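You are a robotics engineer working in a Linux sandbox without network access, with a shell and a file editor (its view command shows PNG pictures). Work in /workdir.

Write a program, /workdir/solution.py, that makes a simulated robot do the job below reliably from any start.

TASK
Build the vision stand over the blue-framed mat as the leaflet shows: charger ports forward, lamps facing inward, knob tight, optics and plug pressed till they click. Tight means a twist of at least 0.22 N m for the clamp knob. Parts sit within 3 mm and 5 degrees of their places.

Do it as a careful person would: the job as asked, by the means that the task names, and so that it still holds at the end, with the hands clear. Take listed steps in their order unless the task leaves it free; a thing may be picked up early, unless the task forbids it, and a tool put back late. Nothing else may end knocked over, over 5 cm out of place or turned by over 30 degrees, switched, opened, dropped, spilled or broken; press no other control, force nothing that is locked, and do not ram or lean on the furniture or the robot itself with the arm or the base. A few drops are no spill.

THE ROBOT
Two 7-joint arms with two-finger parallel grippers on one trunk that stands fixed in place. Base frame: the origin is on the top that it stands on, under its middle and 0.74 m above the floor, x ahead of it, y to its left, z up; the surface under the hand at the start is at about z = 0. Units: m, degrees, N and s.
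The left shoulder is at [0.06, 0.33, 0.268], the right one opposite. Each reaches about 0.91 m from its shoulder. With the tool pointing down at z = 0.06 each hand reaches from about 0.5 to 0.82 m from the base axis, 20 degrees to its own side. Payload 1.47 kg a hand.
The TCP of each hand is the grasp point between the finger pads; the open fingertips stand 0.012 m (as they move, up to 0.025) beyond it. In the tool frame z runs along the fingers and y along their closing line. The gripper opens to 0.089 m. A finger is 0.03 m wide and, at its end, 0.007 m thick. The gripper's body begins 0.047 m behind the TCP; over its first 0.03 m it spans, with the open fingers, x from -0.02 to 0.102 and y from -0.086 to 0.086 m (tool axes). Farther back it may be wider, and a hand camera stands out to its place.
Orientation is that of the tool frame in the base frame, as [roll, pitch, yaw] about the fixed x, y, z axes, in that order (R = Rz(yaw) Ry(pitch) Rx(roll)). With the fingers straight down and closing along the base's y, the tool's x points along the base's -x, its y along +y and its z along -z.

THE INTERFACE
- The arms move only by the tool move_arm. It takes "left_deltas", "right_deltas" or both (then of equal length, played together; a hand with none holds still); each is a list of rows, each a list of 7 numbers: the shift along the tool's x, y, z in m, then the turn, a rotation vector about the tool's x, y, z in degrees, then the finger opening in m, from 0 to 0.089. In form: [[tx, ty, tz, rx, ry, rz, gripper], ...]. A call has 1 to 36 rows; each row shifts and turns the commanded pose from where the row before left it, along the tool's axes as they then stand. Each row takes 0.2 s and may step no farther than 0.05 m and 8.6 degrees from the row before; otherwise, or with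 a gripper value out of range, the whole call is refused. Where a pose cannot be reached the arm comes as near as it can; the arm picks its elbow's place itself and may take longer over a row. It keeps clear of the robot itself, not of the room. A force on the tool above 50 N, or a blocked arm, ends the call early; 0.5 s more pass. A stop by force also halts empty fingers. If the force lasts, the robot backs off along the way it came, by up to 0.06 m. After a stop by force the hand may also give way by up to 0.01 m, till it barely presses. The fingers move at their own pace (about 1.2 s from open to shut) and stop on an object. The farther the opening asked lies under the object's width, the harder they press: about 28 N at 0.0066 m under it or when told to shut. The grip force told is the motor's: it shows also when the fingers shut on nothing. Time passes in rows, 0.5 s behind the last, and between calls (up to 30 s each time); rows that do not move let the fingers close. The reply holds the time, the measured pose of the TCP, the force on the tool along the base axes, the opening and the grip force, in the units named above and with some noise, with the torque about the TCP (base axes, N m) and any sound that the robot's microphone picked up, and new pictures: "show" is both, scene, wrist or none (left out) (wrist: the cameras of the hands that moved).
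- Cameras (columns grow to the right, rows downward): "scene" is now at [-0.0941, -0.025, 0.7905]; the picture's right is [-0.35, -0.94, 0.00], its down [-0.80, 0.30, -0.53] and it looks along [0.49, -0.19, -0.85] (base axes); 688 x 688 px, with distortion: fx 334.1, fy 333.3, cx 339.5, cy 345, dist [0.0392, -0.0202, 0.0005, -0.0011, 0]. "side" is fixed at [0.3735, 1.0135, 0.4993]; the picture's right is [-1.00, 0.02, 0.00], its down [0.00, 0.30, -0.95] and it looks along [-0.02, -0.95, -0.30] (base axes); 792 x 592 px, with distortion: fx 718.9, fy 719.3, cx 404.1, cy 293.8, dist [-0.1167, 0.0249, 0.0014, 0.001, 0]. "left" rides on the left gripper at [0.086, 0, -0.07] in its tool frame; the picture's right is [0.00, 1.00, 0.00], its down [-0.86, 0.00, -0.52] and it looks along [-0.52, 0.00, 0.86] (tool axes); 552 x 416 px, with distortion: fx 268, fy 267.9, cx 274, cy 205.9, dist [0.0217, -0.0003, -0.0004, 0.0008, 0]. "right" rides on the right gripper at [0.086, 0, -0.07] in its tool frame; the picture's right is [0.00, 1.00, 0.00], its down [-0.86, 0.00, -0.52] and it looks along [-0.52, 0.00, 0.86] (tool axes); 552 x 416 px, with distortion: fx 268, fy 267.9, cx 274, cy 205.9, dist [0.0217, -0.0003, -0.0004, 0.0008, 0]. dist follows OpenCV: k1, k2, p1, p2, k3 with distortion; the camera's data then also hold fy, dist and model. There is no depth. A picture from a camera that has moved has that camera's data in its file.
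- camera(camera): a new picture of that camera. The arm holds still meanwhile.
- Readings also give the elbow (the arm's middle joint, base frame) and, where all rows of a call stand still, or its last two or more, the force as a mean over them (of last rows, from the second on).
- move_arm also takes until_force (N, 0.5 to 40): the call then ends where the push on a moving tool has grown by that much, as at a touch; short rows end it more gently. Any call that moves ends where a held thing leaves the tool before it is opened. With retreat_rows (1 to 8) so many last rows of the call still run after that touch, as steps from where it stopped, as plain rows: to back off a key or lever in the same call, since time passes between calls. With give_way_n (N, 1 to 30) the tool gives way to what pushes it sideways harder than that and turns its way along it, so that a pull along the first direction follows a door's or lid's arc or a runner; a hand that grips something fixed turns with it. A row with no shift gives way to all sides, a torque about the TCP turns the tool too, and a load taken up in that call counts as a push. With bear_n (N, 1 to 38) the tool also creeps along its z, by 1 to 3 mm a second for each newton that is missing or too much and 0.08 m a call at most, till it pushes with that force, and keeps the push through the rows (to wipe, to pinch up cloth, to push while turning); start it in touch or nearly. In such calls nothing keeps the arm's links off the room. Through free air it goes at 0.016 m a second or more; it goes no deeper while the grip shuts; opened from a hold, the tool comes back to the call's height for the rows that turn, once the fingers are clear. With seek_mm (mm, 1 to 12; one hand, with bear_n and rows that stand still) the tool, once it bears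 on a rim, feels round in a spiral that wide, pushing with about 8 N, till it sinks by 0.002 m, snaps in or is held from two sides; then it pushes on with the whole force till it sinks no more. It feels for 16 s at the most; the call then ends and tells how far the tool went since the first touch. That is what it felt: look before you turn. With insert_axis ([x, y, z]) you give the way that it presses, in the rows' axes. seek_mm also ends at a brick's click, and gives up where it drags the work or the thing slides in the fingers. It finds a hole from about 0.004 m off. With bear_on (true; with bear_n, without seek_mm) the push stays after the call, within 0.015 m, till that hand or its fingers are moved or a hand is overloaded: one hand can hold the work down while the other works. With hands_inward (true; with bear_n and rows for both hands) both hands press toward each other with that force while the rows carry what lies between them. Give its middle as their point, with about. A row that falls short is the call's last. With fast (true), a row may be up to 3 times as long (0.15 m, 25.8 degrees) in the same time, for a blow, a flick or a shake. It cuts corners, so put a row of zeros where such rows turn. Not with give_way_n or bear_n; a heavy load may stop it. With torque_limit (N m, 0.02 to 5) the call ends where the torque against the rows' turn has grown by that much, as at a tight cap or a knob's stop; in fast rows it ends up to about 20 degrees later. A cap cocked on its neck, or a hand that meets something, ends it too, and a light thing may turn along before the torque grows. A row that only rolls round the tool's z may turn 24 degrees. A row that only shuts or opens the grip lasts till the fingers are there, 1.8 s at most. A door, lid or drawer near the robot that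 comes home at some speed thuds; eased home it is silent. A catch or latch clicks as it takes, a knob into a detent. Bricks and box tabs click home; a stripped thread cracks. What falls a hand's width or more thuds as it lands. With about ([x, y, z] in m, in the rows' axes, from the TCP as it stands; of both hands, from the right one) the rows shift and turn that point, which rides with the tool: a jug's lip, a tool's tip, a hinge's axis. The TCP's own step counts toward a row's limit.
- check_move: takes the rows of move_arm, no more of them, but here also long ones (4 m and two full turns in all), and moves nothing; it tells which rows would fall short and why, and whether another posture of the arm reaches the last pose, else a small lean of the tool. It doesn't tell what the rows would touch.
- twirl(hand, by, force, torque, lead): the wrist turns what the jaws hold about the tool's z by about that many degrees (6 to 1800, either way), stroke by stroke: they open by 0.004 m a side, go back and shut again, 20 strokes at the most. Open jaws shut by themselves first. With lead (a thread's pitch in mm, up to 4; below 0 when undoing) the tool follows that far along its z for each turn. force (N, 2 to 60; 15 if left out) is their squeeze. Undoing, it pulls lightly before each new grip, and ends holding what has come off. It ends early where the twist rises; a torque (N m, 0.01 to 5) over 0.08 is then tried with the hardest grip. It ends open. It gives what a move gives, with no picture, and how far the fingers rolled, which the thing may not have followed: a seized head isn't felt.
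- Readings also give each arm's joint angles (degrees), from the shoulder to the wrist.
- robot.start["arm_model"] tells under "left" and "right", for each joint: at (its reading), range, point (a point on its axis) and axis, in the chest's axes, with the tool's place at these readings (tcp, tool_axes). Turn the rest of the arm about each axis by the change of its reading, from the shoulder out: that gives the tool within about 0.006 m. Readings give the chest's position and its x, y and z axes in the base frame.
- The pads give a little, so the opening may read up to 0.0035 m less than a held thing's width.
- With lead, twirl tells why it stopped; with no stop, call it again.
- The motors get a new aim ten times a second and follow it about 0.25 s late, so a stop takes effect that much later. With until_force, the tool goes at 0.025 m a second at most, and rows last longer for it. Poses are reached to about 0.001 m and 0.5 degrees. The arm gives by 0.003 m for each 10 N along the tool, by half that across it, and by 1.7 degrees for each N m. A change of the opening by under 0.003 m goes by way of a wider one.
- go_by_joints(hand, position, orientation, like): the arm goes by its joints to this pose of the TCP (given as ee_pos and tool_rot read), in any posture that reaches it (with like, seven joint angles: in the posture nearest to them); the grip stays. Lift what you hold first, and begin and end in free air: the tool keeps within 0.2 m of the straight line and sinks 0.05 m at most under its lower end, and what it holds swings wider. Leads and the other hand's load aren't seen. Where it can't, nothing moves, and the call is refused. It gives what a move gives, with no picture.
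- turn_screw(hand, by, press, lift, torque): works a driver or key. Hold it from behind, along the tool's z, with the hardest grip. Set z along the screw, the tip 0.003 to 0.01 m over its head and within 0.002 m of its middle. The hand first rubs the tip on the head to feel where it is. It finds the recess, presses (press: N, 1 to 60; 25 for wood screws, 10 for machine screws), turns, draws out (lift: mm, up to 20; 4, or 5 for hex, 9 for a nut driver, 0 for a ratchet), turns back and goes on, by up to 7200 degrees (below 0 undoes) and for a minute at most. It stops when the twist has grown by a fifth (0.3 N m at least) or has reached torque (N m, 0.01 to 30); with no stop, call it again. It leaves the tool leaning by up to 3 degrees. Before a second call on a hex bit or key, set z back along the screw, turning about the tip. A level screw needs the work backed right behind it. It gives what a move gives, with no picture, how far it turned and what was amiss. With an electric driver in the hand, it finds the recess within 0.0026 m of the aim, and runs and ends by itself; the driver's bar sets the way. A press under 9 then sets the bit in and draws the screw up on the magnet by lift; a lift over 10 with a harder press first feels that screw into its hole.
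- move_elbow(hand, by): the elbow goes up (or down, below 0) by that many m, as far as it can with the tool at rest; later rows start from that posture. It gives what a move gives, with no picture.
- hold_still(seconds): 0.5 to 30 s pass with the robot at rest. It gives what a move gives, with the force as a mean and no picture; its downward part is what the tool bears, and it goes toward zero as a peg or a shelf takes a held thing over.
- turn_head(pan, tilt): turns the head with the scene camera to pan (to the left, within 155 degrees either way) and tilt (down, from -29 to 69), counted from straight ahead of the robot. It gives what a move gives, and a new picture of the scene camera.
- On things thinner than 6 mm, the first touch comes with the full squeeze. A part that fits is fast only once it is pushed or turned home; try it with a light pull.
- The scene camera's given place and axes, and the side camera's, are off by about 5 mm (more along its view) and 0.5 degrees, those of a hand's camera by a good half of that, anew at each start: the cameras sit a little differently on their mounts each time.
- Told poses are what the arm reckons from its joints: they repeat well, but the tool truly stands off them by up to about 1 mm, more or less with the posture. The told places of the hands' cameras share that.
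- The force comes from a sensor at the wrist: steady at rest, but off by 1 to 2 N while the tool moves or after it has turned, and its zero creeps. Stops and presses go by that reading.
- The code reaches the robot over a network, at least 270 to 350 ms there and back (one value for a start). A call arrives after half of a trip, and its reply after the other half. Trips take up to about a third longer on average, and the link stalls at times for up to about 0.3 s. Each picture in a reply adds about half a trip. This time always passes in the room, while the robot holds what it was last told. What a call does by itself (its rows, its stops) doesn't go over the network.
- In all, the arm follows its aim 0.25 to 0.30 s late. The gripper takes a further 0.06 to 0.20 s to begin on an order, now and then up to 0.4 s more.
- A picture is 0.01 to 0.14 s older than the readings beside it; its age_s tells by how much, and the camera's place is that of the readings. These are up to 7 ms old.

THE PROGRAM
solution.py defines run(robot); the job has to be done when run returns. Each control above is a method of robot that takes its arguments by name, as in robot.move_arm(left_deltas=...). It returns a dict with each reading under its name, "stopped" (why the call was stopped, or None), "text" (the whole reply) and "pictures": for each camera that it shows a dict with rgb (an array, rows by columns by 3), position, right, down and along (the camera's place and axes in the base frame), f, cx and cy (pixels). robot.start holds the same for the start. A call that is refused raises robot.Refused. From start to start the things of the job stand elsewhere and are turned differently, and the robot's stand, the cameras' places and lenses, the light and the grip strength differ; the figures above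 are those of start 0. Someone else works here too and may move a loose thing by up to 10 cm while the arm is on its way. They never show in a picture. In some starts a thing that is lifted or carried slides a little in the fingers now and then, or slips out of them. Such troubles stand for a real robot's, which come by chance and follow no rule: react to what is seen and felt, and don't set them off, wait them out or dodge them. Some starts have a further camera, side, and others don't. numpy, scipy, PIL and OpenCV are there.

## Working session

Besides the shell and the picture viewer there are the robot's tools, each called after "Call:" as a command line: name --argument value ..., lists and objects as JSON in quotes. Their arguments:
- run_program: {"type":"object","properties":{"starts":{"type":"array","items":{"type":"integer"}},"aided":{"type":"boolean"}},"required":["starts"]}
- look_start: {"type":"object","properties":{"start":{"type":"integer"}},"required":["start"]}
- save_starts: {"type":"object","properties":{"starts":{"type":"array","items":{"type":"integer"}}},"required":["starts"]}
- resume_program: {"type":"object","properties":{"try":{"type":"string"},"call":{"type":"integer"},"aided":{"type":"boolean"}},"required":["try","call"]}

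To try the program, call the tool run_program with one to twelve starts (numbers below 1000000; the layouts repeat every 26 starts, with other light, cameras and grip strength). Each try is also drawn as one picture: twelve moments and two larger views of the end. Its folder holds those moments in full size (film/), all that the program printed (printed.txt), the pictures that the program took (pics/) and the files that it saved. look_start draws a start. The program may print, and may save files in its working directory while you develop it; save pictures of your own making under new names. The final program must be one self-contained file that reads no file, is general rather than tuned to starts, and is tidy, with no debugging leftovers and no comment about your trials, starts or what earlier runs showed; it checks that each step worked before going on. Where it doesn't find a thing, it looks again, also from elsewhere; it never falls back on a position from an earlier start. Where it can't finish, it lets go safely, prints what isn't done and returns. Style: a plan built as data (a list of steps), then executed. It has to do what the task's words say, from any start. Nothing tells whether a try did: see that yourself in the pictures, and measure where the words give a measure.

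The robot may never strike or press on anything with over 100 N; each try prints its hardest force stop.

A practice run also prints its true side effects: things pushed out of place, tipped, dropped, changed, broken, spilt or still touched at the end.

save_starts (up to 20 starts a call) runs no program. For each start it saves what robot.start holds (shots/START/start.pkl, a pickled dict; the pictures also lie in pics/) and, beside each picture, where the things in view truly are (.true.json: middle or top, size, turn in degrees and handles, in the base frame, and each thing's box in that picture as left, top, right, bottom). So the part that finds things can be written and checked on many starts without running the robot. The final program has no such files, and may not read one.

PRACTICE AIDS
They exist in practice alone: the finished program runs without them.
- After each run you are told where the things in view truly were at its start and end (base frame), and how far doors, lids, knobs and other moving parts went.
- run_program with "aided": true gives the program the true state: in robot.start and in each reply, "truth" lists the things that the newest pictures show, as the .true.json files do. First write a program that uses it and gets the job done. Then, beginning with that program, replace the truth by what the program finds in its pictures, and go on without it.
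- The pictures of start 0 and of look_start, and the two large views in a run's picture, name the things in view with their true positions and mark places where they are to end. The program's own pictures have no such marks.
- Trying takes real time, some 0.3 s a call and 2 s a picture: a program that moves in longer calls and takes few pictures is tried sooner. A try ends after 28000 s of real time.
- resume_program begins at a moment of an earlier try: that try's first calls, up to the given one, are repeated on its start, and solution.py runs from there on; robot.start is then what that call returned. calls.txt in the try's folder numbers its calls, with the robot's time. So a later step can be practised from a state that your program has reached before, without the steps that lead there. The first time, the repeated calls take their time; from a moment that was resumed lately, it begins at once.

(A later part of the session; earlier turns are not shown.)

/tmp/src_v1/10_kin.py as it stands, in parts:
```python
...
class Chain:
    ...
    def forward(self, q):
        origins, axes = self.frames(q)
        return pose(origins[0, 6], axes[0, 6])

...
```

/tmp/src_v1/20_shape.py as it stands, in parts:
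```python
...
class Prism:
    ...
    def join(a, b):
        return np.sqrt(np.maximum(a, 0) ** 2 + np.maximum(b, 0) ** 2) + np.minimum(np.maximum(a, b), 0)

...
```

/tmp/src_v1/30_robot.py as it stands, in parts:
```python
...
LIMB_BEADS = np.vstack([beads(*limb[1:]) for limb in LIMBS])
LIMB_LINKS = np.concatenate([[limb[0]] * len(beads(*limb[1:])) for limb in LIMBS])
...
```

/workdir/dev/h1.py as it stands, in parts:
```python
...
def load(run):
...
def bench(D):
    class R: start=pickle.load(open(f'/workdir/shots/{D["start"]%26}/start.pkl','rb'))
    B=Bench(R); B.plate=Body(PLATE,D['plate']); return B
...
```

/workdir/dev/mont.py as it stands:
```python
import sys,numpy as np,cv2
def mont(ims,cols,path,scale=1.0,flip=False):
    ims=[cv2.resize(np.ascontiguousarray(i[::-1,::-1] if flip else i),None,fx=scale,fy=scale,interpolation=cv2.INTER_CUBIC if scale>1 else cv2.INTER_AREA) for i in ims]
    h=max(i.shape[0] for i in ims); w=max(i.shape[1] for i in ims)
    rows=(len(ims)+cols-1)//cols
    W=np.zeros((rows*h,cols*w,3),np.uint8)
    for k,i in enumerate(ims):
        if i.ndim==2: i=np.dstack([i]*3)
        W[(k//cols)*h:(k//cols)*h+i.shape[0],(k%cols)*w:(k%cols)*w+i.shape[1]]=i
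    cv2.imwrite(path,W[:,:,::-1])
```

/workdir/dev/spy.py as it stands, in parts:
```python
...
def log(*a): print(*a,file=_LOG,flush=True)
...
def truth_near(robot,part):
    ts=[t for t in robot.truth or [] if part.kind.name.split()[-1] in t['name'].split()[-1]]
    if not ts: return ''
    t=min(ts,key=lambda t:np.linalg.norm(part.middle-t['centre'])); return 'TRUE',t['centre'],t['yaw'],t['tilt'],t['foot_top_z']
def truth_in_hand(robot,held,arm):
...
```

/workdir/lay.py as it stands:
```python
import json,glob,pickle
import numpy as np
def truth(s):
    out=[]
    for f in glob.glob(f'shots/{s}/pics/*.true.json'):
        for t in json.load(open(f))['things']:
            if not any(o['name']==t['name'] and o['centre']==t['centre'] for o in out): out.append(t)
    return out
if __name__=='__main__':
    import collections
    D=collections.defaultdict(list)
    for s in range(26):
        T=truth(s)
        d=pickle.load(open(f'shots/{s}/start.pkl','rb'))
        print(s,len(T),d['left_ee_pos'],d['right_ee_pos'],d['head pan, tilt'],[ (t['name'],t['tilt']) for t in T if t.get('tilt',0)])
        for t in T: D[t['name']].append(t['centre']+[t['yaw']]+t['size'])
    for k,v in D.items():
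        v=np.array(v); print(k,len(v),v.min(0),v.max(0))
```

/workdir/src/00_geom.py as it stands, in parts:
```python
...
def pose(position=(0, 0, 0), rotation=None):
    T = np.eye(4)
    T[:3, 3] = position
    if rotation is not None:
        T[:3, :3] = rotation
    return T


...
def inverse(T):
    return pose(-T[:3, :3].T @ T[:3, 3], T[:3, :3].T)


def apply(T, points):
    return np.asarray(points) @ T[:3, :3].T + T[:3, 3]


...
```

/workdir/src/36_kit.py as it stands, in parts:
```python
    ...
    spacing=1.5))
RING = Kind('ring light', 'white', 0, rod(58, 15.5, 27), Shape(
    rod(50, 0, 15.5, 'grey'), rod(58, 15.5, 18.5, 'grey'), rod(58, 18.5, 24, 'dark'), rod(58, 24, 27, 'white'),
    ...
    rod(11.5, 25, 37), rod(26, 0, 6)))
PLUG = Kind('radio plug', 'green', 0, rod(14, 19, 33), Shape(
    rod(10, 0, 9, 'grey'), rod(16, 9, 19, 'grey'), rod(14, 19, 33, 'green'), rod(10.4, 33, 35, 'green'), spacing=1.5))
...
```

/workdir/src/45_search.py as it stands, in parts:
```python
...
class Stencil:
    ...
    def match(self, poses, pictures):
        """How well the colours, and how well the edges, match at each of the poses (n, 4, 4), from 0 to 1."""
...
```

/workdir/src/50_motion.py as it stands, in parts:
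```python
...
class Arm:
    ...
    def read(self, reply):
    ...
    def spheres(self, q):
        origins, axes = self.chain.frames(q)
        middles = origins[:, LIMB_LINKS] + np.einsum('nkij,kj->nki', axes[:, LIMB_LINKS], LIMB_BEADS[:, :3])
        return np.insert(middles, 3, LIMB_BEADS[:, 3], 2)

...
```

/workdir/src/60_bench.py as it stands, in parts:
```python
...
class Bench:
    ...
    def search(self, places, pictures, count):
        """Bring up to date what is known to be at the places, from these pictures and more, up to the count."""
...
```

```bash
cd /workdir && cat > tr.sh <<'E'
#!/bin/bash
# tr.sh run pattern before after
grep -v "^    pic" runs/$1/log.txt | grep -E -B${3:-5} -A${4:-5} "$2" | sed "s/np.float64//g; s/array//g; s/  */ /g; s/'insert_axis': \[[^]]*\]//; s/move_arm //; s/stops so far: [^N]*N//; s/; the commanded pose.*//; s/go_by_joints/J/; s/ M \[[^]]*\]//; s/{'show': 'wrist'}/PIC/; s/(the readings are from after the stop)//; s/, approached as far as the arm can//; s/the force on the tool changed by as much as was asked/touch/" | cut -c1-${W:-260}
E
chmod +x tr.sh; ./tr.sh 020_start1 "^TROUBLE" 12 10 | head -90
```

```text
 #116 J l t 355.5 p [580.5 256.7 230.6] F [-0.2 0.2 0.3] w 88.8 0.1 dq2 q[-43 -8 50 133 30 25 144]
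 #117 l 1r PIC t 357.4 p [580.5 256.5 230.5] F [-0.3 0.1 0.1] w 29.7 0.0 
recheck black peg [0. 2.96] 0.6 [595.5 250.78 7.88] ('TRUE', [0.597, 0.252, 0.008], -113.0, 90, [-0.002, 0.017])
 #118 l 13r t 361.2 p [580.8 256.6 71.3] F [-0.4 0.4 0.4] w 29.7 0.1 
 #119 l 1r PIC t 362.3 p [580.3 256.7 71.1] F [-0.2 0.4 0.4] w 29.7 0.1 
recheck black peg [0. 0.15] 0.61 [596.09 250.04 7.85] ('TRUE', [0.597, 0.252, 0.008], -113.0, 90, [-0.002, 0.017])
 #120 l 10r {'until_force': 5} t 365.6 p [581.9 256.8 30.4] F [-0.1 -0.2 -0.2] w 29.7 0.0 
short [0. 0.23]
 #121 l 3r t 367.6 p [582. 256.9 30.4] F [-0.1 -0.2 -0.1] w 15.6 26.8 
width -0.4
 #122 l 3r {'until_force': 15} t 369.1 p [581.8 257. 45.1] F [ 0.1 -0.3 -0.5] w 15.6 26.6 
 #123 l 14r t 371.7 p [582.2 256.1 137.6] F [-0.1 -0.6 -0.1] w 5.1 0.1 stopped in row 9 (left hand): the held thing left the tool
TROUBLE the left arm was stopped: stopped in row 9 (left hand): the held thing left the tool
 #124 l 3r t 373.5 p [581.2 256.9 135.9] F [ 0. -0.2 0.2] w 21.3 0.0 
 #125 l 5r t 375.4 p [580.5 257. 224.5] F [ 0. -0.1 -0.3] w 21.3 0.2 
 #126 J l t 381.8 p [524.8 199.1 314.8] F [ 0.3 -0.1 -0.5] w 21.3 0.0 dq2 q[ -40 2 56 101 0 78 -119]
 #127 J l t 383.1 p [524.7 198.5 214.6] F [ 0. -0.2 -1.1] w 21.3 0.0 dq2 q[ -37 6 54 115 -4 62 -116]
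 #128 l 3r t 385.6 p [524.7 198.6 214.7] F [ 0. -0.2 -1. ] w 88.8 0.0 
 #129 l 1r PIC t 386.6 p [524.7 198.6 214.7] F [ 0. -0.2 -0.9] w 88.8 0.1 
 #130 J l t 389.4 p [606. 231.7 226.2] F [-0.6 -0.2 -1.2] w 88.8 0.0 dq0 q[-21 10 31 110 3 51 -38]
 #131 l 1r PIC t 390.5 p [606. 231.7 226.4] F [-0.9 -0.4 -1.1] w 88.8 0.1 
 #132 J l t 393.0 p [547.4 246. 314.8] F [-0.8 -0.3 -1.6] w 88.8 0.1 dq0 q[-27 -7 39 112 -7 63 5]
 #133 J l t 395.3 p [605.9 280. 226.6] F [-0.7 -0.1 -1. ] w 88.8 0.0 dq1 q[-24 12 36 108 -21 57 66]
--
 #147 l 1r PIC t 439.5 p [528.2 277.6 228.9] F [-0.5 0. -1.3] w 35.1 0.2 
recheck black peg [0. 0.02] 0.44 [527.67 280.79 7.89] ('TRUE', [0.528, 0.282, 0.008], -111.0, 90, [-0.002, 0.018])
 #148 l 10r t 442.8 p [526.1 278.1 68.7] F [-0.3 -0.3 -1. ] w 35.1 0.1 
 #149 l 1r PIC t 443.8 p [526.2 278.3 68.5] F [-0.2 -0.4 -1.2] w 35.1 0.0 
recheck black peg [0. 0.53] 0.32 [527.2 280.52 7.88] ('TRUE', [0.528, 0.282, 0.008], -111.0, 90, [-0.002, 0.018])
 #150 l 9r {'until_force': 5} t 447.1 p [527.9 277.8 29.1] F [-0.3 0.1 -0.3] w 35.1 0.1 
short [0. 0.42]
 #151 l 3r t 449.1 p [528. 278. 29.1] F [0. 0.2 0. ] w 15.6 27.3 
width -5.4
 #152 l 4r {'until_force': 15} t 450.8 p [527.9 278. 43.3] F [-0.4 0.2 -0.3] w 15.6 27.7 
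 #153 l 11r t 453.8 p [527.7 279. 228. ] F [-0.4 0. -0.6] w 15.6 28.1 
 #154 J l t 455.6 p [609.4 249.7 229.2] F [ 0. 0.3 -0.5] w 15.6 28.3 dq2 q[ 23 17 -17 96 5 68 -35]  stopped (left hand): the force on the tool passed its limit at 50 N 
TROUBLE the left arm was stopped: stopped (left hand): the force on the tool passed its limit at 50 N 
 #155 l 3r {'until_force': 15} t 457.1 p [608.9 249. 245.2] F [-0.2 -0.1 -0.7] w 15.6 27.9 
 #156 J l t 458.7 p [527.5 277.2 229.2] F [ 0.1 0. -0.4] w 15.6 27.8 dq6 q[ 24 0 -17 116 0 63 -34] 
 #157 l 14r t 462.4 p [527.9 277.9 49.2] F [-0.2 -0.2 -0.2] w 15.6 27.8 
 #158 l 16r {'until_force': 2.5} t 466.6 p [529.1 277.9 28.7] F [-0.1 0.1 0.5] w 15.6 27.7  stopped in row 16 (left hand): touch
 #159 l 3r t 468.7 p [529.1 277.9 28.7] F [0.1 0.2 0.1] w 34.8 0.1 
 #160 l 13r t 472.2 p [527.5 278.1 227.9] F [ 0.3 0.1 -0.4] w 34.8 0.1 
 #161 J l t 475.4 p [453.4 243.1 226.7] F [0.7 0.6 0.7] w 34.8 0.0 dq3 q[ 34 -13 -21 129 -4 63 -137] 
 #162 l 3r t 477.6 p [453.4 242.8 226.3] F [0.7 0.3 0.3] w 88.8 0.1 
 #163 l 1r PIC t 478.7 p [453.4 242.8 226.3] F [0.6 0.3 0.4] w 88.8 0.1 
 #164 J l t 481.6 p [565.4 206.9 226.7] F [-0.1 0.3 -0.2] w 88.8 0.1 dq0 q[ 31 10 -19 106 4 64 -53] 
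--
 #354 J l t 982.3 p [ 92.7 -143.2 243.2] F [-0.1 0. -0.5] w 75.9 0.2 dq1 q[ 20 -6 52 123 40 62 79] 
 #355 l 1r PIC t 984.6 p [ 94.4 -142.5 242.8] F [-0.1 0.2 -0.5] w 66.0 0.0 
recheck charger [0. 0.05] 0.47 [ 64.13 -217.51 14.95] ('TRUE', [0.065, -0.217, 0.015], -63.0, 0, [0.0, 0.03])
 #356 l 17r t 991.5 p [ 77.8 -203.7 83.6] F [ 0.2 0.3 -0.7] w 66.0 0.1 
 #357 l 1r PIC t 993.2 p [ 77.7 -203.8 83.6] F [ 0.2 0.3 -0.6] w 66.0 0.1 
recheck charger [0. 0.14] 0.52 [ 63.09 -217.7 14.62] ('TRUE', [0.065, -0.217, 0.015], -63.0, 0, [0.0, 0.03])
 #358 l 9r {'until_force': 5} t 999.6 p [ 73.2 -211.5 42.6] F [-0.1 -0.4 -0.1] w 66.0 0.2 
short [0. 0.18]
 #359 l 3r t 1001.9 p [ 73.7 -211.5 42.4] F [ 0. -0.5 -0.1] w 51.9 25.8 
width -0.1
 #360 l 3r {'until_force': 15} t 1003.7 p [ 73. -211.5 57.6] F [ 0.1 0.2 -0.8] w 51.9 26.2 
 #361 l 18r t 1006.3 p [ 80.9 -191.4 117.9] F [ 0.4 -0.3 0.2] w 42.0 0.0  stopped in row 7 (left hand): the held thing left the tool
TROUBLE the left arm was stopped: stopped in row 7 (left hand): the held thing left the tool
 #362 l 3r t 1008.4 p [ 80.5 -190.9 117.1] F [ 0.1 0. -0.1] w 56.7 0.1 
 #363 l 6r t 1011.0 p [ 80.7 -190.3 224.8] F [ 0.3 -0.2 -0.4] w 57.3 0.0 
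 #364 J l t 1016.0 p [431.3 31.4 236.3] F [-0.2 0. 0.3] w 56.7 0.0 dq12 q[ 4 -2 27 119 21 61 67] 
 #365 J l t 1019.1 p [480.5 414.1 271. ] F [-0.2 0. 0.3] w 56.7 0.0 dq2 q[-41 -11 24 121 14 69 45] 
 #366 J l t 1021.8 p [236. 664.3 313.5] F [0. 0.1 0.3] w 56.7 0.1 dq3 q[-76 -20 10 123 6 77 23] 
 #367 J l t 1024.6 p [-74.8 623.2 349.4] F [-0.1 0. 0.7] w 56.7 0.1 dq4 q[-111 -30 -3 125 -1 85 2] 
 #368 J r t 1027.9 p [ 280.7 -415. 285.2] F [ 0.4 -0.5 -0.3] w 88.8 0.1 dq1 q[-21 -38 -3 139 2 91 -78] 
 #369 J r t 1031.0 p [ 91.2 -182.2 228.5] F [ 0.1 0. -0.4] w 88.8 0.1 dq0 q[ 71 -46 -6 153 6 96 -157] 
 #370 r 1r PIC t 1032.4 p [ 91.1 -182.2 228.5] F [ 0.4 0. -0.3] w 88.8 0.0 
 #371 J r t 1041.4 p [ 72. -181.9 228.8] F [ 0.2 0. -0.4] w 88.8 0.1 dq6 q[ 98 -50 6 156 -9 96 147] 
--
 #497 l 1r PIC t 1456.2 p [ 416.5 -230.5 127.7] F [0.5 0.2 0.6] w 52.8 0.1 
recheck camera arm [0. 0.03] 0.3 [ 392.03 -229.58 9.41] ('TRUE', [0.394, -0.23, 0.01], -90.0, 0, [0.0, 0.019])
 #498 l 5r t 1459.2 p [ 416.2 -229.8 67.9] F [0.5 0.2 0.8] w 52.8 0.1 
 #499 l 1r PIC t 1460.4 p [ 416.2 -229.7 67.7] F [0.7 0. 0.6] w 52.8 0.0 
recheck camera arm [0. 0.21] 0.31 [ 392.21 -230.08 9.62] ('TRUE', [0.394, -0.23, 0.01], -90.0, 0, [0.0, 0.019])
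 #500 l 8r {'until_force': 5} t 1463.6 p [ 415.2 -229.5 27.4] F [-0.2 0.1 0.1] w 52.8 0.1 
short [0. 0.23]
 #501 l 3r t 1465.9 p [ 415.3 -229.5 28.2] F [-0.1 -0.1 0.2] w 39.9 27.9 
width 0.5
 #502 l 4r {'until_force': 15} t 1467.8 p [ 415.3 -229.3 42.5] F [ 0. -0.1 -2.1] w 39.9 28.6 
 #503 l 6r t 1470.0 p [ 417.6 -229. 127.4] F [ 0. 0.5 -0.2] w 28.8 0.0 
 #504 J l t 1471.4 p [ 417.6 -229.3 127.4] F [ 0.1 -0.1 0. ] w 28.8 0.1 dq43 q[ 46 46 19 69 -14 67 -116]  stopped (left hand): the held thing left the tool
TROUBLE the left arm was stopped: stopped (left hand): the held thing left the tool
 #505 l 3r t 1473.2 p [ 417.6 -229.3 127.5] F [0. 0. 0.1] w 44.1 0.1 
 #506 J l t 1475.9 p [506.8 166.7 297.4] F [-0.1 0.2 -0.8] w 44.1 0.1 dq4 q[ 20 5 3 99 -7 83 -90] 
 #507 J l t 1478.8 p [291.4 398.9 337. ] F [-0.7 -0.5 -0.7] w 44.1 0.1 dq1 q[-12 -37 -5 130 0 98 -63] 
 #508 J l t 1481.9 p [-76.6 622.1 349.1] F [-0.5 -0.4 -0.8] w 44.1 0.0 dq4 q[-111 -30 -3 125 -1 85 2] 
 #509 J r t 1485.3 p [ 255.3 -580.9 283.8] F [-0.1 0. 0.1] w 43.5 0.1 dq1 q[-58 -32 4 137 3 75 69] 
```

```bash
cd /workdir && export OMP_NUM_THREADS=1 OPENBLAS_NUM_THREADS=1; ./tr.sh 020_start2 "passed its limit" 3 2;  ./tr.sh 020_start9 "passed its limit" 3 2; sed -n '154,156p' runs/020_start1/calls.txt | cut -c1-300; cat > /tmp/t.py <<'E'
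exec(open('dev/h1.py').read())
D=load('runs/020_start1'); B=bench(D); L,R=B.arms
q=np.array([23,17,-17,96,5,68,-35.]); T=inverse(D['plate'])@L.chain.forward(q); print(T, apply(T,(0.091,0,-0.083)))
print(np.c_[apply(inverse(D['plate']),L.spheres(q)[0][:,:3])*1e3,LIMB_BEADS[:,3]*1e3,LIMB_LINKS][-26::2])
E
python3 /tmp/t.py
```

```text
 #77 r 5r t 225.2 p [ 397. -366.3 61.7] F [-0.1 0.1 0.1] w 16.1 20.1 
 #78 r 15r {'until_force': 4} t 227.6 p [ 396.4 -365.9 54.2] F [-0.5 0.1 0.3] w 16.1 20.0 stopped in row 8 (right hand): touch
short [-0.47 0.29 9.46]
 #79 r 5r {'bear_n': 9, 'seek_mm': 4, } t 234.6 p [ 397.1 -366.6 41.4] F [-0.5 0.2 0.3] w 15.6 20.4 the right tool went since the first touch: [0.0008, -0.0009, -0.012]  stopped in row 5 (right hand): the force on the tool passed its limit at 53 N 
short [ 0.23 -0.42 -3.31]
 #80 r 3r t 236.6 p [ 397.1 -366.6 41.3] F [-0.1 -0.1 -0.1] w 29.7 0.0 
 #179 l 5r t 543.3 p [222.5 7.2 60.3] F [-0.3 -0.2 -0.5] w 16.0 26.0 
 #180 l 15r {'until_force': 4} t 545.5 p [223. 8.1 53.4] F [ 0. 0.2 -0.2] w 16.0 25.9 stopped in row 7 (left hand): touch
short [-0.18 0.83 9.92]
 #181 l 5r {'bear_n': 9, 'seek_mm': 4, } t 555.0 p [222.8 7.8 42.3] F [ 0.2 0.2 -0.2] w 16.0 26.2 the left tool went since the first touch: [-0.0003, 0.0001, -0.0008]  stopped in row 5 (left hand): the force on the tool passed its limit at 50 N 
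short [-0.37 0.53 -1.19]
 #182 l 3r t 556.8 p [223. 7.9 42.2] F [0.2 0.1 0. ] w 29.5 0.0 
154 455.6 s go_by_joints
155 457.1 s move_arm
156 458.7 s go_by_joints
[[ 0.77 -0.64 -0.    0.32]
 [-0.64 -0.77  0.01  0.31]
 [-0.01 -0.   -1.    0.21]
 [ 0.    0.    0.    1.  ]] [0.39 0.25 0.3 ]
[[245.23 281.54 459.56  38.     5.  ]
 [247.7  311.44 459.71  38.     5.  ]
 [298.19 307.27 459.52  38.     5.  ]
 [323.48 305.13 471.43  40.     5.  ]
 [323.32 305.38 420.43  40.     5.  ]
 [323.15 305.64 369.43  40.     5.  ]
 [337.31 318.33 319.32  34.     6.  ]
 [342.14 321.34 282.66  34.     6.  ]
 [313.46 289.61 319.26  34.     6.  ]
 [311.47 284.42 282.57  34.     6.  ]
 [296.13 328.29 312.84  21.     6.  ]
 [365.39 270.74 320.33  20.     6.  ]
 [383.79 255.49 303.52  20.     6.  ]]
```

```bash
cd /workdir && cat > dev/seeks.py <<'E'
import re,sys,glob
for f in sorted(glob.glob(f'runs/{sys.argv[1]}_start*/log.txt')):
    L=open(f).read().split('\n'); out=[]
    for i,l in enumerate(L):
        if l.startswith('STEP'): k=re.match(r'STEP (\D+)',l)[1].split()[-1]
        if 'seek_mm' in l:
            m=re.search(r'first touch: \[([^]]*)\]',l); w=[round(float(v)*1e3,1) for v in m[1].split(',')] if m else None
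            a,b=[re.findall(r'-?[\d.]+',L[j]) for j in (i-1,i+1)]
            why=re.search(r'hand\): ([^;(]{0,22})',l); F=re.search(r'limit at (\d+)',l)
            out.append(f"{k} {float(a[2]):.0f}>{float(b[2]):.0f} {w}"+(' '+F[1]+'N' if F else '' if why and 'sank' in why[1] else ' '+(why[1] if why else '-')))
    print(f.split('/')[1],' | '.join(out))
E
python3 dev/seeks.py '0[12][09]'
```

```text
010_start3 
010_start8 
019_start0 peg 11>-1 [-0.2, 1.0, -11.3] | lamp 8>-4 [-0.3, -1.3, -11.5] | lamp 7>-2 [1.2, -1.0, -0.1] - | pin 13>-1 [0.3, 0.3, -0.7] | plug 6>-0 [0.2, -0.5, -5.1]
019_start1 
019_start10 peg 11>-1 [-0.7, 0.9, -11.5] | peg 10>-1 [-0.4, 0.3, -10.3] | nest 4>-0 [0.2, 0.7, -4.0] | charger 7>-1 [-0.8, 2.2, -7.4] | lamp 7>-6 [0.1, -0.6, -1.6] - | column 40>0 [0.6, 0.2, -38.8] | plug 6>-0 [0.1, -0.5, -4.8]
019_start14 
019_start16 
019_start17 
019_start2 
019_start4 
019_start5 
019_start7 
019_start8 
019_start9 
020_start1 peg 10>4 [-0.1, -0.4, -6.6] | peg 9>-1 [-0.3, -0.1, -10.3] | peg 10>-1 [-0.6, -0.5, -10.8] | peg 10>-1 [-0.2, 0.6, -10.6] | charger 7>-1 [-0.5, -0.5, -7.5] | lamp 10>-1 [-1.6, -0.2, -0.3] - | lamp 9>-2 [-0.3, 0.9, -10.9] | arm 16>1 [-1.6, -0.5, -15.4] | camera 3>-0 [-6.8, -2.4, -0.1] - | camera 4>-1 [0.2, -0.6, -3.7] | plug 7>0 [0.2, 0.2, -4.6]
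020_start14 peg 10>6 [-1.1, -1.8, -3.7] | peg 10>-1 [-0.3, 0.8, -10.5] | charger 7>0 [-1.5, 1.2, 0.0] - | lamp 8>-3 [-1.0, -2.2, 0.0] | column 40>1 [-0.6, 0.3, -39.1] | arm 18>1 [-3.1, -0.4, -16.9] | plug 6>1 [0.2, 0.3, -3.6]
020_start17 peg 11>-1 [-0.8, 0.4, -0.1] | peg 10>-1 [-0.6, 0.5, -10.9] | peg 10>-1 [-0.8, 0.4, -10.4] | peg 10>-2 [-1.7, 1.1, -12.0] | lamp 11>-1 [-3.5, -1.5, -12.1] | lamp 9>-2 [-0.6, 1.5, -11.1] | column 40>-0 [0.0, -0.7, -1.2] - | plug 6>1 [1.6, 2.9, -5.0]
020_start2 peg 9>-3 [0.8, -0.9, -12.0] 53N | peg 10>-1 [0.4, -0.1, -10.5] | peg 11>-0 [0.3, 1.3, -11.2] | lamp 9>-2 [-0.8, -0.3, -11.0] | pin 13>-1 [-1.6, -0.3, -14.4] | light 13>-2 [-1.5, 0.4, -14.6]
020_start4 peg 11>1 [-2.7, 1.4, -0.2] - | peg 11>-1 [-0.6, 2.9, -11.8] | peg 11>-0 [-0.5, 1.4, -11.3] | nest 4>-1 [-0.9, -0.2, -4.1]
020_start5 peg 10>-2 [-0.1, -2.2, -12.0] | peg 10>-2 [-1.2, -2.7, -12.1]
020_start7 peg 10>-1 [-0.2, 0.5, -10.5] | nest 3>-1 [0.0, 1.3, -4.4] | charger 7>-1 [-0.7, 0.5, -7.2] | light 14>6 [-1.3, -0.9, -6.9] | camera 4>-1 [-1.7, -0.8, -4.2] - | plug 7>1 [0.6, -0.9, -4.5]
020_start9 peg 10>2 [-2.0, -0.4, 0.0] - | peg 10>-1 [0.9, -0.6, -0.3] | peg 10>-1 [-0.3, 0.1, -0.8] 50N | charger 7>0 [-0.7, 1.1, 0.1] - | lamp 9>-4 [-1.7, -0.6, -0.2] - | lamp 8>-4 [-0.4, 2.3, -11.4] | arm 15>-1 [0.6, 1.2, -1.0] - | pin 13>-0 [-0.3, -0.4, -0.8] | light 13>-1 [-1.4, 0.0, -0.7] - | plug 6>-0 [0.0, 0.9, -5.0]
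```

```bash
cd /workdir && cat > dev/sounds.py <<'E'
import re,sys,glob
for f in sorted(glob.glob(f'runs/{sys.argv[1]}_start*/log.txt')):
    out=[]; k=''
    for l in open(f):
        if l.startswith('STEP'): k=re.match(r'STEP (\D+)',l)[1].split()[-1]
        m=re.search(r'heard:? *(.*?)(stopped|the \w+ tool|$)',l)
        if m: out.append(f"{k}#{re.search(r'#(\d+)',l)[1]}{'S' if 'seek' in l else (re.search(r'until_force.: (\d+)',l) or 'x-')[1].join('()')} {m[1].strip()[:int(sys.argv[2])]}")
    if out: print(f.split('/')[1],' | '.join(out))
E
python3 dev/sounds.py '0[12][09]' 40
```

```text
019_start0 pin#389S snap | lens#471(4) snap, snap | lens#472(-) pop | camera#493(4) snap | plug#511S snap
019_start10 pin#446(4) snap | lens#489(4) snap, snap | camera#510(4) snap, pop | plug#538S snap
020_start1 pin#592(4) snap stops so far: 1, the hardest at 50  | lens#630(4) snap, snap stops so far: 1, the hardest  | camera#648S snap, pop stops so far: 1, the hardest a | camera#677(4) pop stops so far: 1, the hardest at 50 N | camera#678S snap stops so far: 1, the hardest at 50  | plug#712S snap stops so far: 1, the hardest at 50 
020_start14 pin#546(4) snap | lens#580(4) snap, snap | camera#601(4) snap, pop | plug#628S snap
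020_start17 column#424(-) thud | pin#532(4) snap | lens#574(4) snap | camera#595(4) snap, snap | plug#629S pop, snap
020_start2 pin#474S snap stops so far: 1, the hardest at 53  | lens#511(4) snap, snap stops so far: 1, the hardest 
020_start7 pin#420(4) snap | lens#461(4) snap, snap | camera#479S snap, pop | plug#505S snap
020_start9 pin#493S snap stops so far: 1, the hardest at 50  | lens#533(4) snap, snap stops so far: 1, the hardest  | camera#554(4) snap stops so far: 1, the hardest at 50  | plug#588S pop, snap stops so far: 1, the hardest a
```

```bash
cd /workdir && export OMP_NUM_THREADS=1; cat > /tmp/t.py <<'E'
exec(open('dev/h1.py').read())
for s in (7,17,14):
    D=load(f'runs/020_start{s}'); last=None; print('start',s)
    for p in D['pics'][-22:]:
        r=[(t['name'][:8],np.round(np.array(t['centre'])*1e3).astype(int).tolist(),t['tilt'],np.round(np.array(t['foot_top_z'])*1e3).astype(int).tolist()) for t in p.truth if t['name'] in('camera arm','ring light','lens','camera','radio plug') and 0.14<t['centre'][2]<0.235 and abs(t['centre'][1]-D['plate'][1,3])<0.01 and t['foot_top_z'][0]<{'ring light':.15,'lens':.15,'camera':.19}.get(t['name'],.22)]
        if r!=last: print(p.n,*[f'{a} {b} {c} {d}'.replace(',','') for a,b,c,d in r],sep=' | ')
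        last=r
print([t for t in D['pics'][-1].truth if t['name']=='ring light'])
E
python3 /tmp/t.py; W=200 ./tr.sh 020_start7 "snap" 3 4 | grep -v "^held\|^host\|^seated" | tail -42
```

```text
start 7
392 | camera a [334 -55 154] 2 [142 166]
401 | camera a [334 -55 155] 0 [145 165]
443 | camera a [334 -55 155] 1 [145 165] | ring lig [284 -54 156] 1 [142 170]
464 | camera a [334 -55 155] 1 [145 165] | ring lig [284 -55 155] 1 [141 168] | lens [284 -55 167] 1 [146 188]
485 | camera a [334 -56 155] 1 [144 165] | ring lig [284 -56 154] 1 [140 168] | lens [284 -56 167] 1 [146 188] | camera [283 -56 201] 1 [182 219]
502 | camera a [334 -56 155] 1 [145 165] | ring lig [284 -56 154] 1 [140 168] | lens [284 -56 167] 1 [146 188] | camera [283 -56 201] 1 [182 219]
508 | camera a [334 -55 155] 1 [145 165] | ring lig [284 -56 154] 1 [140 168] | lens [284 -56 167] 1 [146 188] | camera [283 -56 201] 1 [182 219] | radio pl [284 -56 228] 2 [210 246]
start 17
502 | camera a [384 -105 154] 2 [142 166]
511 | camera a [384 -105 155] 0 [145 165]
556 | camera a [384 -105 155] 1 [145 165] | ring lig [334 -105 156] 1 [142 170]
577 | camera a [384 -105 155] 1 [145 165] | ring lig [334 -104 155] 1 [141 168] | lens [334 -104 168] 1 [147 190]
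598 | camera a [384 -105 155] 1 [145 165] | ring lig [334 -104 155] 1 [141 168] | lens [334 -104 167] 1 [146 188] | camera [334 -104 201] 1 [182 220]
635 | camera a [384 -103 155] 1 [144 166] | ring lig [335 -102 154] 1 [140 168] | lens [335 -102 167] 1 [146 188] | camera [334 -102 201] 1 [182 219] | radio pl [334 -102 228] 0 [210 245]
start 14
523 | camera a [384 -305 154] 2 [142 166]
532 | camera a [384 -305 155] 0 [145 165]
566 | camera a [384 -305 155] 1 [145 165] | ring lig [334 -305 156] 1 [142 170]
583 | camera a [384 -305 155] 1 [145 165] | ring lig [334 -305 155] 1 [141 168] | lens [334 -305 167] 1 [146 188]
607 | camera a [384 -305 155] 1 [145 165] | ring lig [334 -305 154] 1 [141 168] | lens [334 -305 167] 1 [146 188] | camera [334 -305 201] 1 [182 219]
631 | camera a [384 -305 155] 1 [145 165] | ring lig [334 -305 154] 1 [141 168] | lens [334 -305 167] 1 [146 188] | camera [334 -305 201] 1 [182 219] | radio pl [334 -305 228] 1 [211 246]
[{'name': 'ring light', 'centre': [0.334, -0.305, 0.154], 'size': [0.058, 0.058, 0.027], 'yaw': -98.0, 'tilt': 1, 'foot_top_z': [0.141, 0.168]}]
 #419 l 5r t 1320.8 p [350. -54.4 210.2] F [-0.4 -0.5 -0.3] w 16.7 20.0 
 #420 l 18r {'until_force': 4} t 1325.3 p [349.6 -54.9 189.5] F [ 0.4 0.4 -2.1] w 16.7 20.3 heard: snap stopped in row 18 (left hand): touch
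short [-0.53 -0.13 -0.13]
short [-0.53 -0.13 -0.13]
short [-0.53 -0.13 -0.13]
short [-0.53 -0.13 -0.13]
--
 #460 l 5r t 1424.0 p [282.8 -53.7 223. ] F [ 0.1 -0.3 -0.9] w 36.0 21.6 
 #461 l 23r {'until_force': 4} t 1429.8 p [283.7 -54.3 194.2] F [ 0.8 -0.8 -0.8] w 36.0 21.8 heard: snap, snap stopped in row 23 (left hand): touch
short [ 0.21 -0.13 -1.5 ]
short [ 0.21 -0.13 -1.5 ]
short [ 0.21 -0.13 -1.5 ]
short [ 0.21 -0.13 -1.5 ]
--
 #477 l 5r t 1479.4 p [287.3 -54.8 228.1] F [ 0.1 -0.1 -1. ] w 43.9 22.3 
 #478 l 11r {'until_force': 4} t 1481.9 p [287.1 -54.6 220.9] F [ 0.2 0.2 -1. ] w 43.9 22.2 stopped in row 8 (left hand): touch
short [ 0.04 -0.44 4.08]
 #479 l 5r {'bear_n': 9, 'seek_mm': 4, } t 1499.5 p [285.1 -55.6 215.4] F [-2.6 3.5 11.1] w 43.9 21.9 the left tool went since the first touch: [-0.0017, -0.0008, -0.0042] heard: snap, pop
short [-1.96 -1.4 -1.43]
 #480 l 33r {'until_force': 8} t 1503.4 p [285.2 -55.8 215.7] F [ 0.8 -0.5 2.4] w 43.9 21.8 stopped in row 12 (left hand): touch
short [-1.86 -1.6 -1.13]
 #481 l 33r {'until_force': 14} t 1508.0 p [285.2 -55.9 215.7] F [1.7 0.7 1.9] w 43.9 22.5 stopped in row 18 (left hand): touch
--
 #503 r 5r t 1560.4 p [284. -56.3 267.5] F [-0.6 -0.1 -0.4] w 13.9 20.2 
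 #504 r 14r {'until_force': 4} t 1563.2 p [283.9 -54.9 259.7] F [ 0.7 -0.5 0.8] w 13.9 20.0 stopped in row 9 (right hand): touch
short [0.2 0.94 6.6 ]
 #505 r 5r {'bear_n': 9, 'seek_mm': 4, } t 1568.5 p [284.5 -55.9 253.9] F [ 0.3 -0.3 1.6] w 13.9 20.3 the right tool went since the first touch: [0.0006, -0.0009, -0.0045] heard: snap stopped in row 5
short [ 0.79 -0.06 0.81]
short [ 0.79 -0.06 0.81]
short [ 0.79 -0.06 0.81]
short [ 0.79 -0.06 0.81]
```

```bash
cd /workdir && pp(){ grep -v "^    pic\|^short\|^held\|^host" runs/$1/log.txt | grep -E -B$2 -A$3 "pop" | sed "s/np.float64//g; s/array//g; s/  */ /g; s/'insert_axis': \[[^]]*\]//; s/move_arm //; s/stops so far: [^N]*N//; s/; the commanded pose.*//; s/the force on the tool changed by as much as was asked/touch/; s/ t [0-9.]* p//" | cut -c1-230; echo; }; pp 019_start0 2 2; pp 019_start10 1 4;  pp 020_start14 1 1; pp 020_start1 2 9 | head -32; pp 020_start9 1 1; pp 020_start17 1 1; grep -l pop runs/01[4-8]*/log.txt
```

```text
 #470 r 5r [ 334.1 -206. 221.7] F [-0.1 0. -0.7] M [ 0. -0.03 0. ] w 35.6 25.3 
 #471 r 22r {'until_force': 4} [ 333.8 -205.9 193.2] F [ 0.6 0.7 -0.6] M [ 0.07 -0.12 -0.01] w 35.6 24.7 heard: snap, snap stopped in row 22 (right hand): touch
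 #472 r 3r [ 333.7 -206.7 193.2] F [-0.2 -0.1 0. ] M [ 0.02 -0.02 0. ] w 49.6 0.1 heard: pop
 #473 r 3r [ 333.4 -206.2 239.1] F [0.2 0. 0.2] M [0. 0.02 0. ] w 49.6 0.1 
 #474 r 1r {'show': 'wrist'} [ 333.3 -206.1 238.7] F [0.1 0.1 0. ] M [-0.02 0.01 -0.01] w 49.6 0.1 

 #509 l 5r [ 334.6 -104.6 228.3] F [ 0.3 0.5 -0.5] M [-0.07 0.05 0.01] w 43.6 24.4 
 #510 l 11r {'until_force': 4} [ 334.8 -104.1 216.9] F [ 0. -0.1 -1.9] M [ 0.04 -0.04 0. ] w 43.6 25.0 heard: snap, pop stopped in row 11 (left hand): touch
 #511 l 33r {'until_force': 8} [ 334.7 -104.7 216.8] F [-0.6 0. 0.4] M [ 0.09 -0.11 0.01] w 43.6 24.0 stopped in row 11 (left hand): touch
 #512 l 32r {'until_force': 14} [ 334.4 -104.5 216.7] F [-0.1 0.9 1. ] M [ 0.01 -0.04 0. ] w 43.6 24.7 stopped in row 18 (left hand): touch
 #513 l 32r {'until_force': 22} [ 334.2 -105. 216.3] F [-0.4 0.7 2.1] M [-0.04 0.03 0.01] w 43.6 24.1 stopped in row 28 (left hand): touch
 #514 l 3r [ 335.1 -104.1 215.7] F [-0.1 -0.1 0.1] M [ 0.01 -0.01 0. ] w 58.0 0.0 

 #600 l 5r [ 339.4 -299.5 230.2] F [ 0. 0. -1.] M [ 0.01 -0.01 0.01] w 43.9 25.8 
 #601 l 11r {'until_force': 4} [ 339.4 -299.3 219.4] F [ 0.1 -0.1 -0.8] M [ 0.01 -0.02 -0.01] w 43.9 25.8 heard: snap, pop stopped in row 11 (left hand): touch
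 #602 l 32r {'until_force': 8} [ 339.4 -299.2 219.3] F [-0.7 -0.2 0.8] M [ 0. -0.05 0. ] w 43.9 26.0 stopped in row 12 (left hand): touch

 #646 l 5r [296.7 -46.4 228.4] F [-0.2 -0.3 -1.5] M [ 0.02 -0.03 0. ] w 44.1 26.2 
 #647 l 11r {'until_force': 4} [296.9 -47.9 221.5] F [-0.3 0.3 0.5] M [ 0.05 0.03 -0.03] w 44.1 27.0  stopped in row 9 (left hand): touch
 #648 l 5r {'bear_n': 9, 'seek_mm': 4, } [290.2 -49.5 218.1] F [11.6 -0.2 4.9] M [-0.17 -0.33 0.1 ] w 44.1 26.7 the left tool went since the first touch: [-0.0068, -0.0024, -0.0001] heard: snap, pop 
 #649 l 33r {'until_force': 8} [290.9 -49.1 218.6] F [2.3 0.9 2.3] M [-0.01 0.1 -0.02] w 44.1 27.6  stopped in row 12 (left hand): touch
 #650 l 33r {'until_force': 14} [292.6 -49.5 217.5] F [3.2 0.7 2.1] M [-0.01 -0.1 0.03] w 44.1 27.0  stopped in row 22 (left hand): touch
 #651 l 33r {'until_force': 22} [293.9 -50.2 216.5] F [1.7 1.7 3.4] M [ 0.04 0.06 -0.02] w 44.1 26.6  stopped in row 32 (left hand): touch
 #652 l 3r [294.1 -49.9 217. ] F [-0.1 0.1 -0.1] M [-0.01 -0.01 0. ] w 57.9 0.2 
 #653 l 3r [292.6 -50.8 260.1] F [ 0.2 -0.2 0. ] M [ 0.04 0.03 -0.02] w 57.9 0.0 
 #654 l 1r {'show': 'wrist'} [292.6 -50.8 260. ] F [ 0. -0.3 -0.3] M [ 0.03 0.01 -0.01] w 57.9 0.0 
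 #655 l 3r [296.5 -45.4 298. ] F [ 0.2 -0.2 -0.5] M [ 0.01 0.04 -0.01] w 57.9 0.0 
seated [-0.62 -3.53 -0.34 0.13 -0.14 0. ] 0.88 True [283.33 -55.7 201.43] ('TRUE', [0.283, -0.059, 0.201], -123.0, 1, [0.182, 0.22]) 
 #656 go_by_joints l [261.7 -77. 329.5] F [0.3 0.2 0.6] M [-0.03 0.04 0.01] w 57.9 0.0 dq7 q[ 57 -5 6 106 2 79 -73] 
--
 #675 l 1r {'show': 'wrist'} [283.8 -54.3 246.1] F [ 0.1 0.1 -2.1] M [-0.01 0.01 -0.01] w 44.1 25.2 
 #676 l 5r [283.6 -55.5 227.2] F [ 1.5 0.7 -2.6] M [-0.01 -0.09 -0.01] w 44.1 25.5 
 #677 l 11r {'until_force': 4} [282.9 -55.8 220.7] F [0.8 0.4 0.1] M [ 0.02 -0.05 0.01] w 44.1 25.7 heard: pop  stopped in row 9 (left hand): touch
 #678 l 5r {'bear_n': 9, 'seek_mm': 4, } [283. -56.8 216.1] F [1.1 0.6 1. ] M [ 0.02 -0.04 0. ] w 44.1 26.2 the left tool went since the first touch: [0.0002, -0.0006, -0.0037] heard: snap  stopped in row 5 (left hand): it sank an
 #679 l 32r {'until_force': 8} [283.1 -57.3 216.2] F [0.7 0.4 1. ] M [ 0.01 0. -0.02] w 44.1 26.1  stopped in row 10 (left hand): touch
 #680 l 32r {'until_force': 14} [283.2 -57.6 216. ] F [0.7 0.7 1.2] M [0.02 0.03 0. ] w 44.1 26.0  stopped in row 16 (left hand): touch
 #681 l 33r {'until_force': 22} [283.1 -57.4 215.9] F [0.6 0.6 2.7] M [-0.06 0.06 0.01] w 44.1 25.7  stopped in row 25 (left hand): touch
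 #682 l 3r [282.6 -57.2 215.3] F [ 0.2 -0.1 0.2] M [0.01 0.04 0. ] w 57.9 0.2 
 #683 l 3r [283. -56.7 260.3] F [ 0.1 -0.1 0.1] M [0. 0.01 0. ] w 57.9 0.1 
 #684 l 1r {'show': 'wrist'} [283.1 -56.7 260. ] F [ 0.1 -0.2 0.1] M [ 0.02 0.01 -0.01] w 57.9 0.0 
 #685 l 4r [283.7 -55.6 297.7] F [-0.3 0. 0. ] M [-0.01 -0.04 0. ] w 57.9 0.0 
seated [ 0.57 -1.87 -0.74 0.07 -0.1 -0. ] 0.81 True [281.72 -56.15 201.37] ('TRUE', [0.283, -0.058, 0.201], -124.0, 1, [0.182, 0.219]) 

 #587 r 13r {'until_force': 4} [284.7 -53.9 261.6] F [ 0.9 -0.2 0.2] M [-0.01 -0.03 0. ] w 14.0 25.7  stopped in row 9 (right hand): touch
 #588 r 5r {'bear_n': 9, 'seek_mm': 4, } [284.5 -53. 255.5] F [ 0.7 -0.5 1.5] M [-0.05 -0.04 0. ] w 14.0 25.8 the right tool went since the first touch: [0.0, 0.0009, -0.005] heard: pop, snap  stopped in row 5 (right hand): it san
 #589 r 33r {'until_force': 8} [284.6 -52.6 255.6] F [ 0.9 -0.2 1.2] M [-0.06 0.02 0. ] w 14.0 25.3  stopped in row 9 (right hand): touch

 #628 r 13r {'until_force': 4} [ 333. -103.6 260. ] F [-0.5 0.5 0.2] M [ 0.01 -0.03 -0.02] w 14.1 26.4 stopped in row 9 (right hand): touch
 #629 r 5r {'bear_n': 9, 'seek_mm': 4, } [ 334.7 -100.4 254.8] F [-0.7 -0.3 0.3] M [-0.11 -0.02 -0.03] w 14.1 27.0 the right tool went since the first touch: [0.0016, 0.0029, -0.005] heard: pop, snap stopped in row 5 (right hand):
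 #630 r 33r {'until_force': 8} [ 334.1 -100.6 254.3] F [-0.6 -1. 1. ] M [0.02 0.03 0. ] w 14.1 26.7 stopped in row 10 (right hand): touch

runs/014_start3/log.txt
```

```bash
cd /workdir && grep -B3 -A2 "STEP ring" runs/020_start7/log.txt | cut -c1-150; sed -n '422,427p' runs/020_start7/calls.txt; grep "^STEP" runs/020_start7/log.txt | tail -5; cat dev/e11.py | head -20
```

```text
    pic 97
  #424 move_arm l 4r  t 1332.5 p [349.5 -54.  270. ] F [ 0.3  0.1 -0.3] M [-0.01  0.04  0.  ] w 30.9 0.0 
seated [-0.35  0.08 -0.89 -0.04 -0.01 -0.  ] 0.82 True [350.77 -54.52 160.4 ]  
STEP ring light 5.5 right 0 Grasp -15 180 [0. 0. 8.] Seat 0.0105 0 0
  #425 go_by_joints l  t 1344.1 p [406.1 539.5 317.2] F [0.7 0.3 0. ] M [-0.03  0.09  0.  ] w 30.9 0.1  dq3 q[-42 -14  12 117  -1  78 -55]
  #426 go_by_joints l  t 1347.1 p [-77.5 622.5 349.1] F [0.8 0.6 0.7] M [-0.09  0.1   0.  ] w 30.9 0.1  dq4 q[-111  -30   -3  125   -1   85    2]
422 1329.1 s move_arm
423 1330.3 s move_arm
424 1332.5 s move_arm
425 1344.1 s go_by_joints
426 1347.1 s go_by_joints
427 1349.7 s go_by_joints
STEP purple pin 1.1 left 0 Grasp 0 15 [0. 0. 4.] Seat 0.0 0 0
STEP ring light 5.5 right 0 Grasp -15 180 [0. 0. 8.] Seat 0.0105 0 0
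STEP lens 1.7 left 0 Grasp 0 0 [0. 0. 6.] Seat 0.0 0 0
STEP camera 2.1 left 0 Grasp -15 180 [ 0.  0. 10.] Seat 0 0 0
STEP radio plug 0.1 right 0 Grasp 0 0 [0. 0. 8.] Seat 0 0 0
@guarded
def run(robot):
    B=Builder(robot)
    try:
        B.survey()
        for p in B.loose: log(p.kind.name,round(p.rating,2),p.middle*1e3,round(p.tilt))
        for step in PLAN: B.carry_out(step)
    finally:
        dump(plate=B.plate.T)
```

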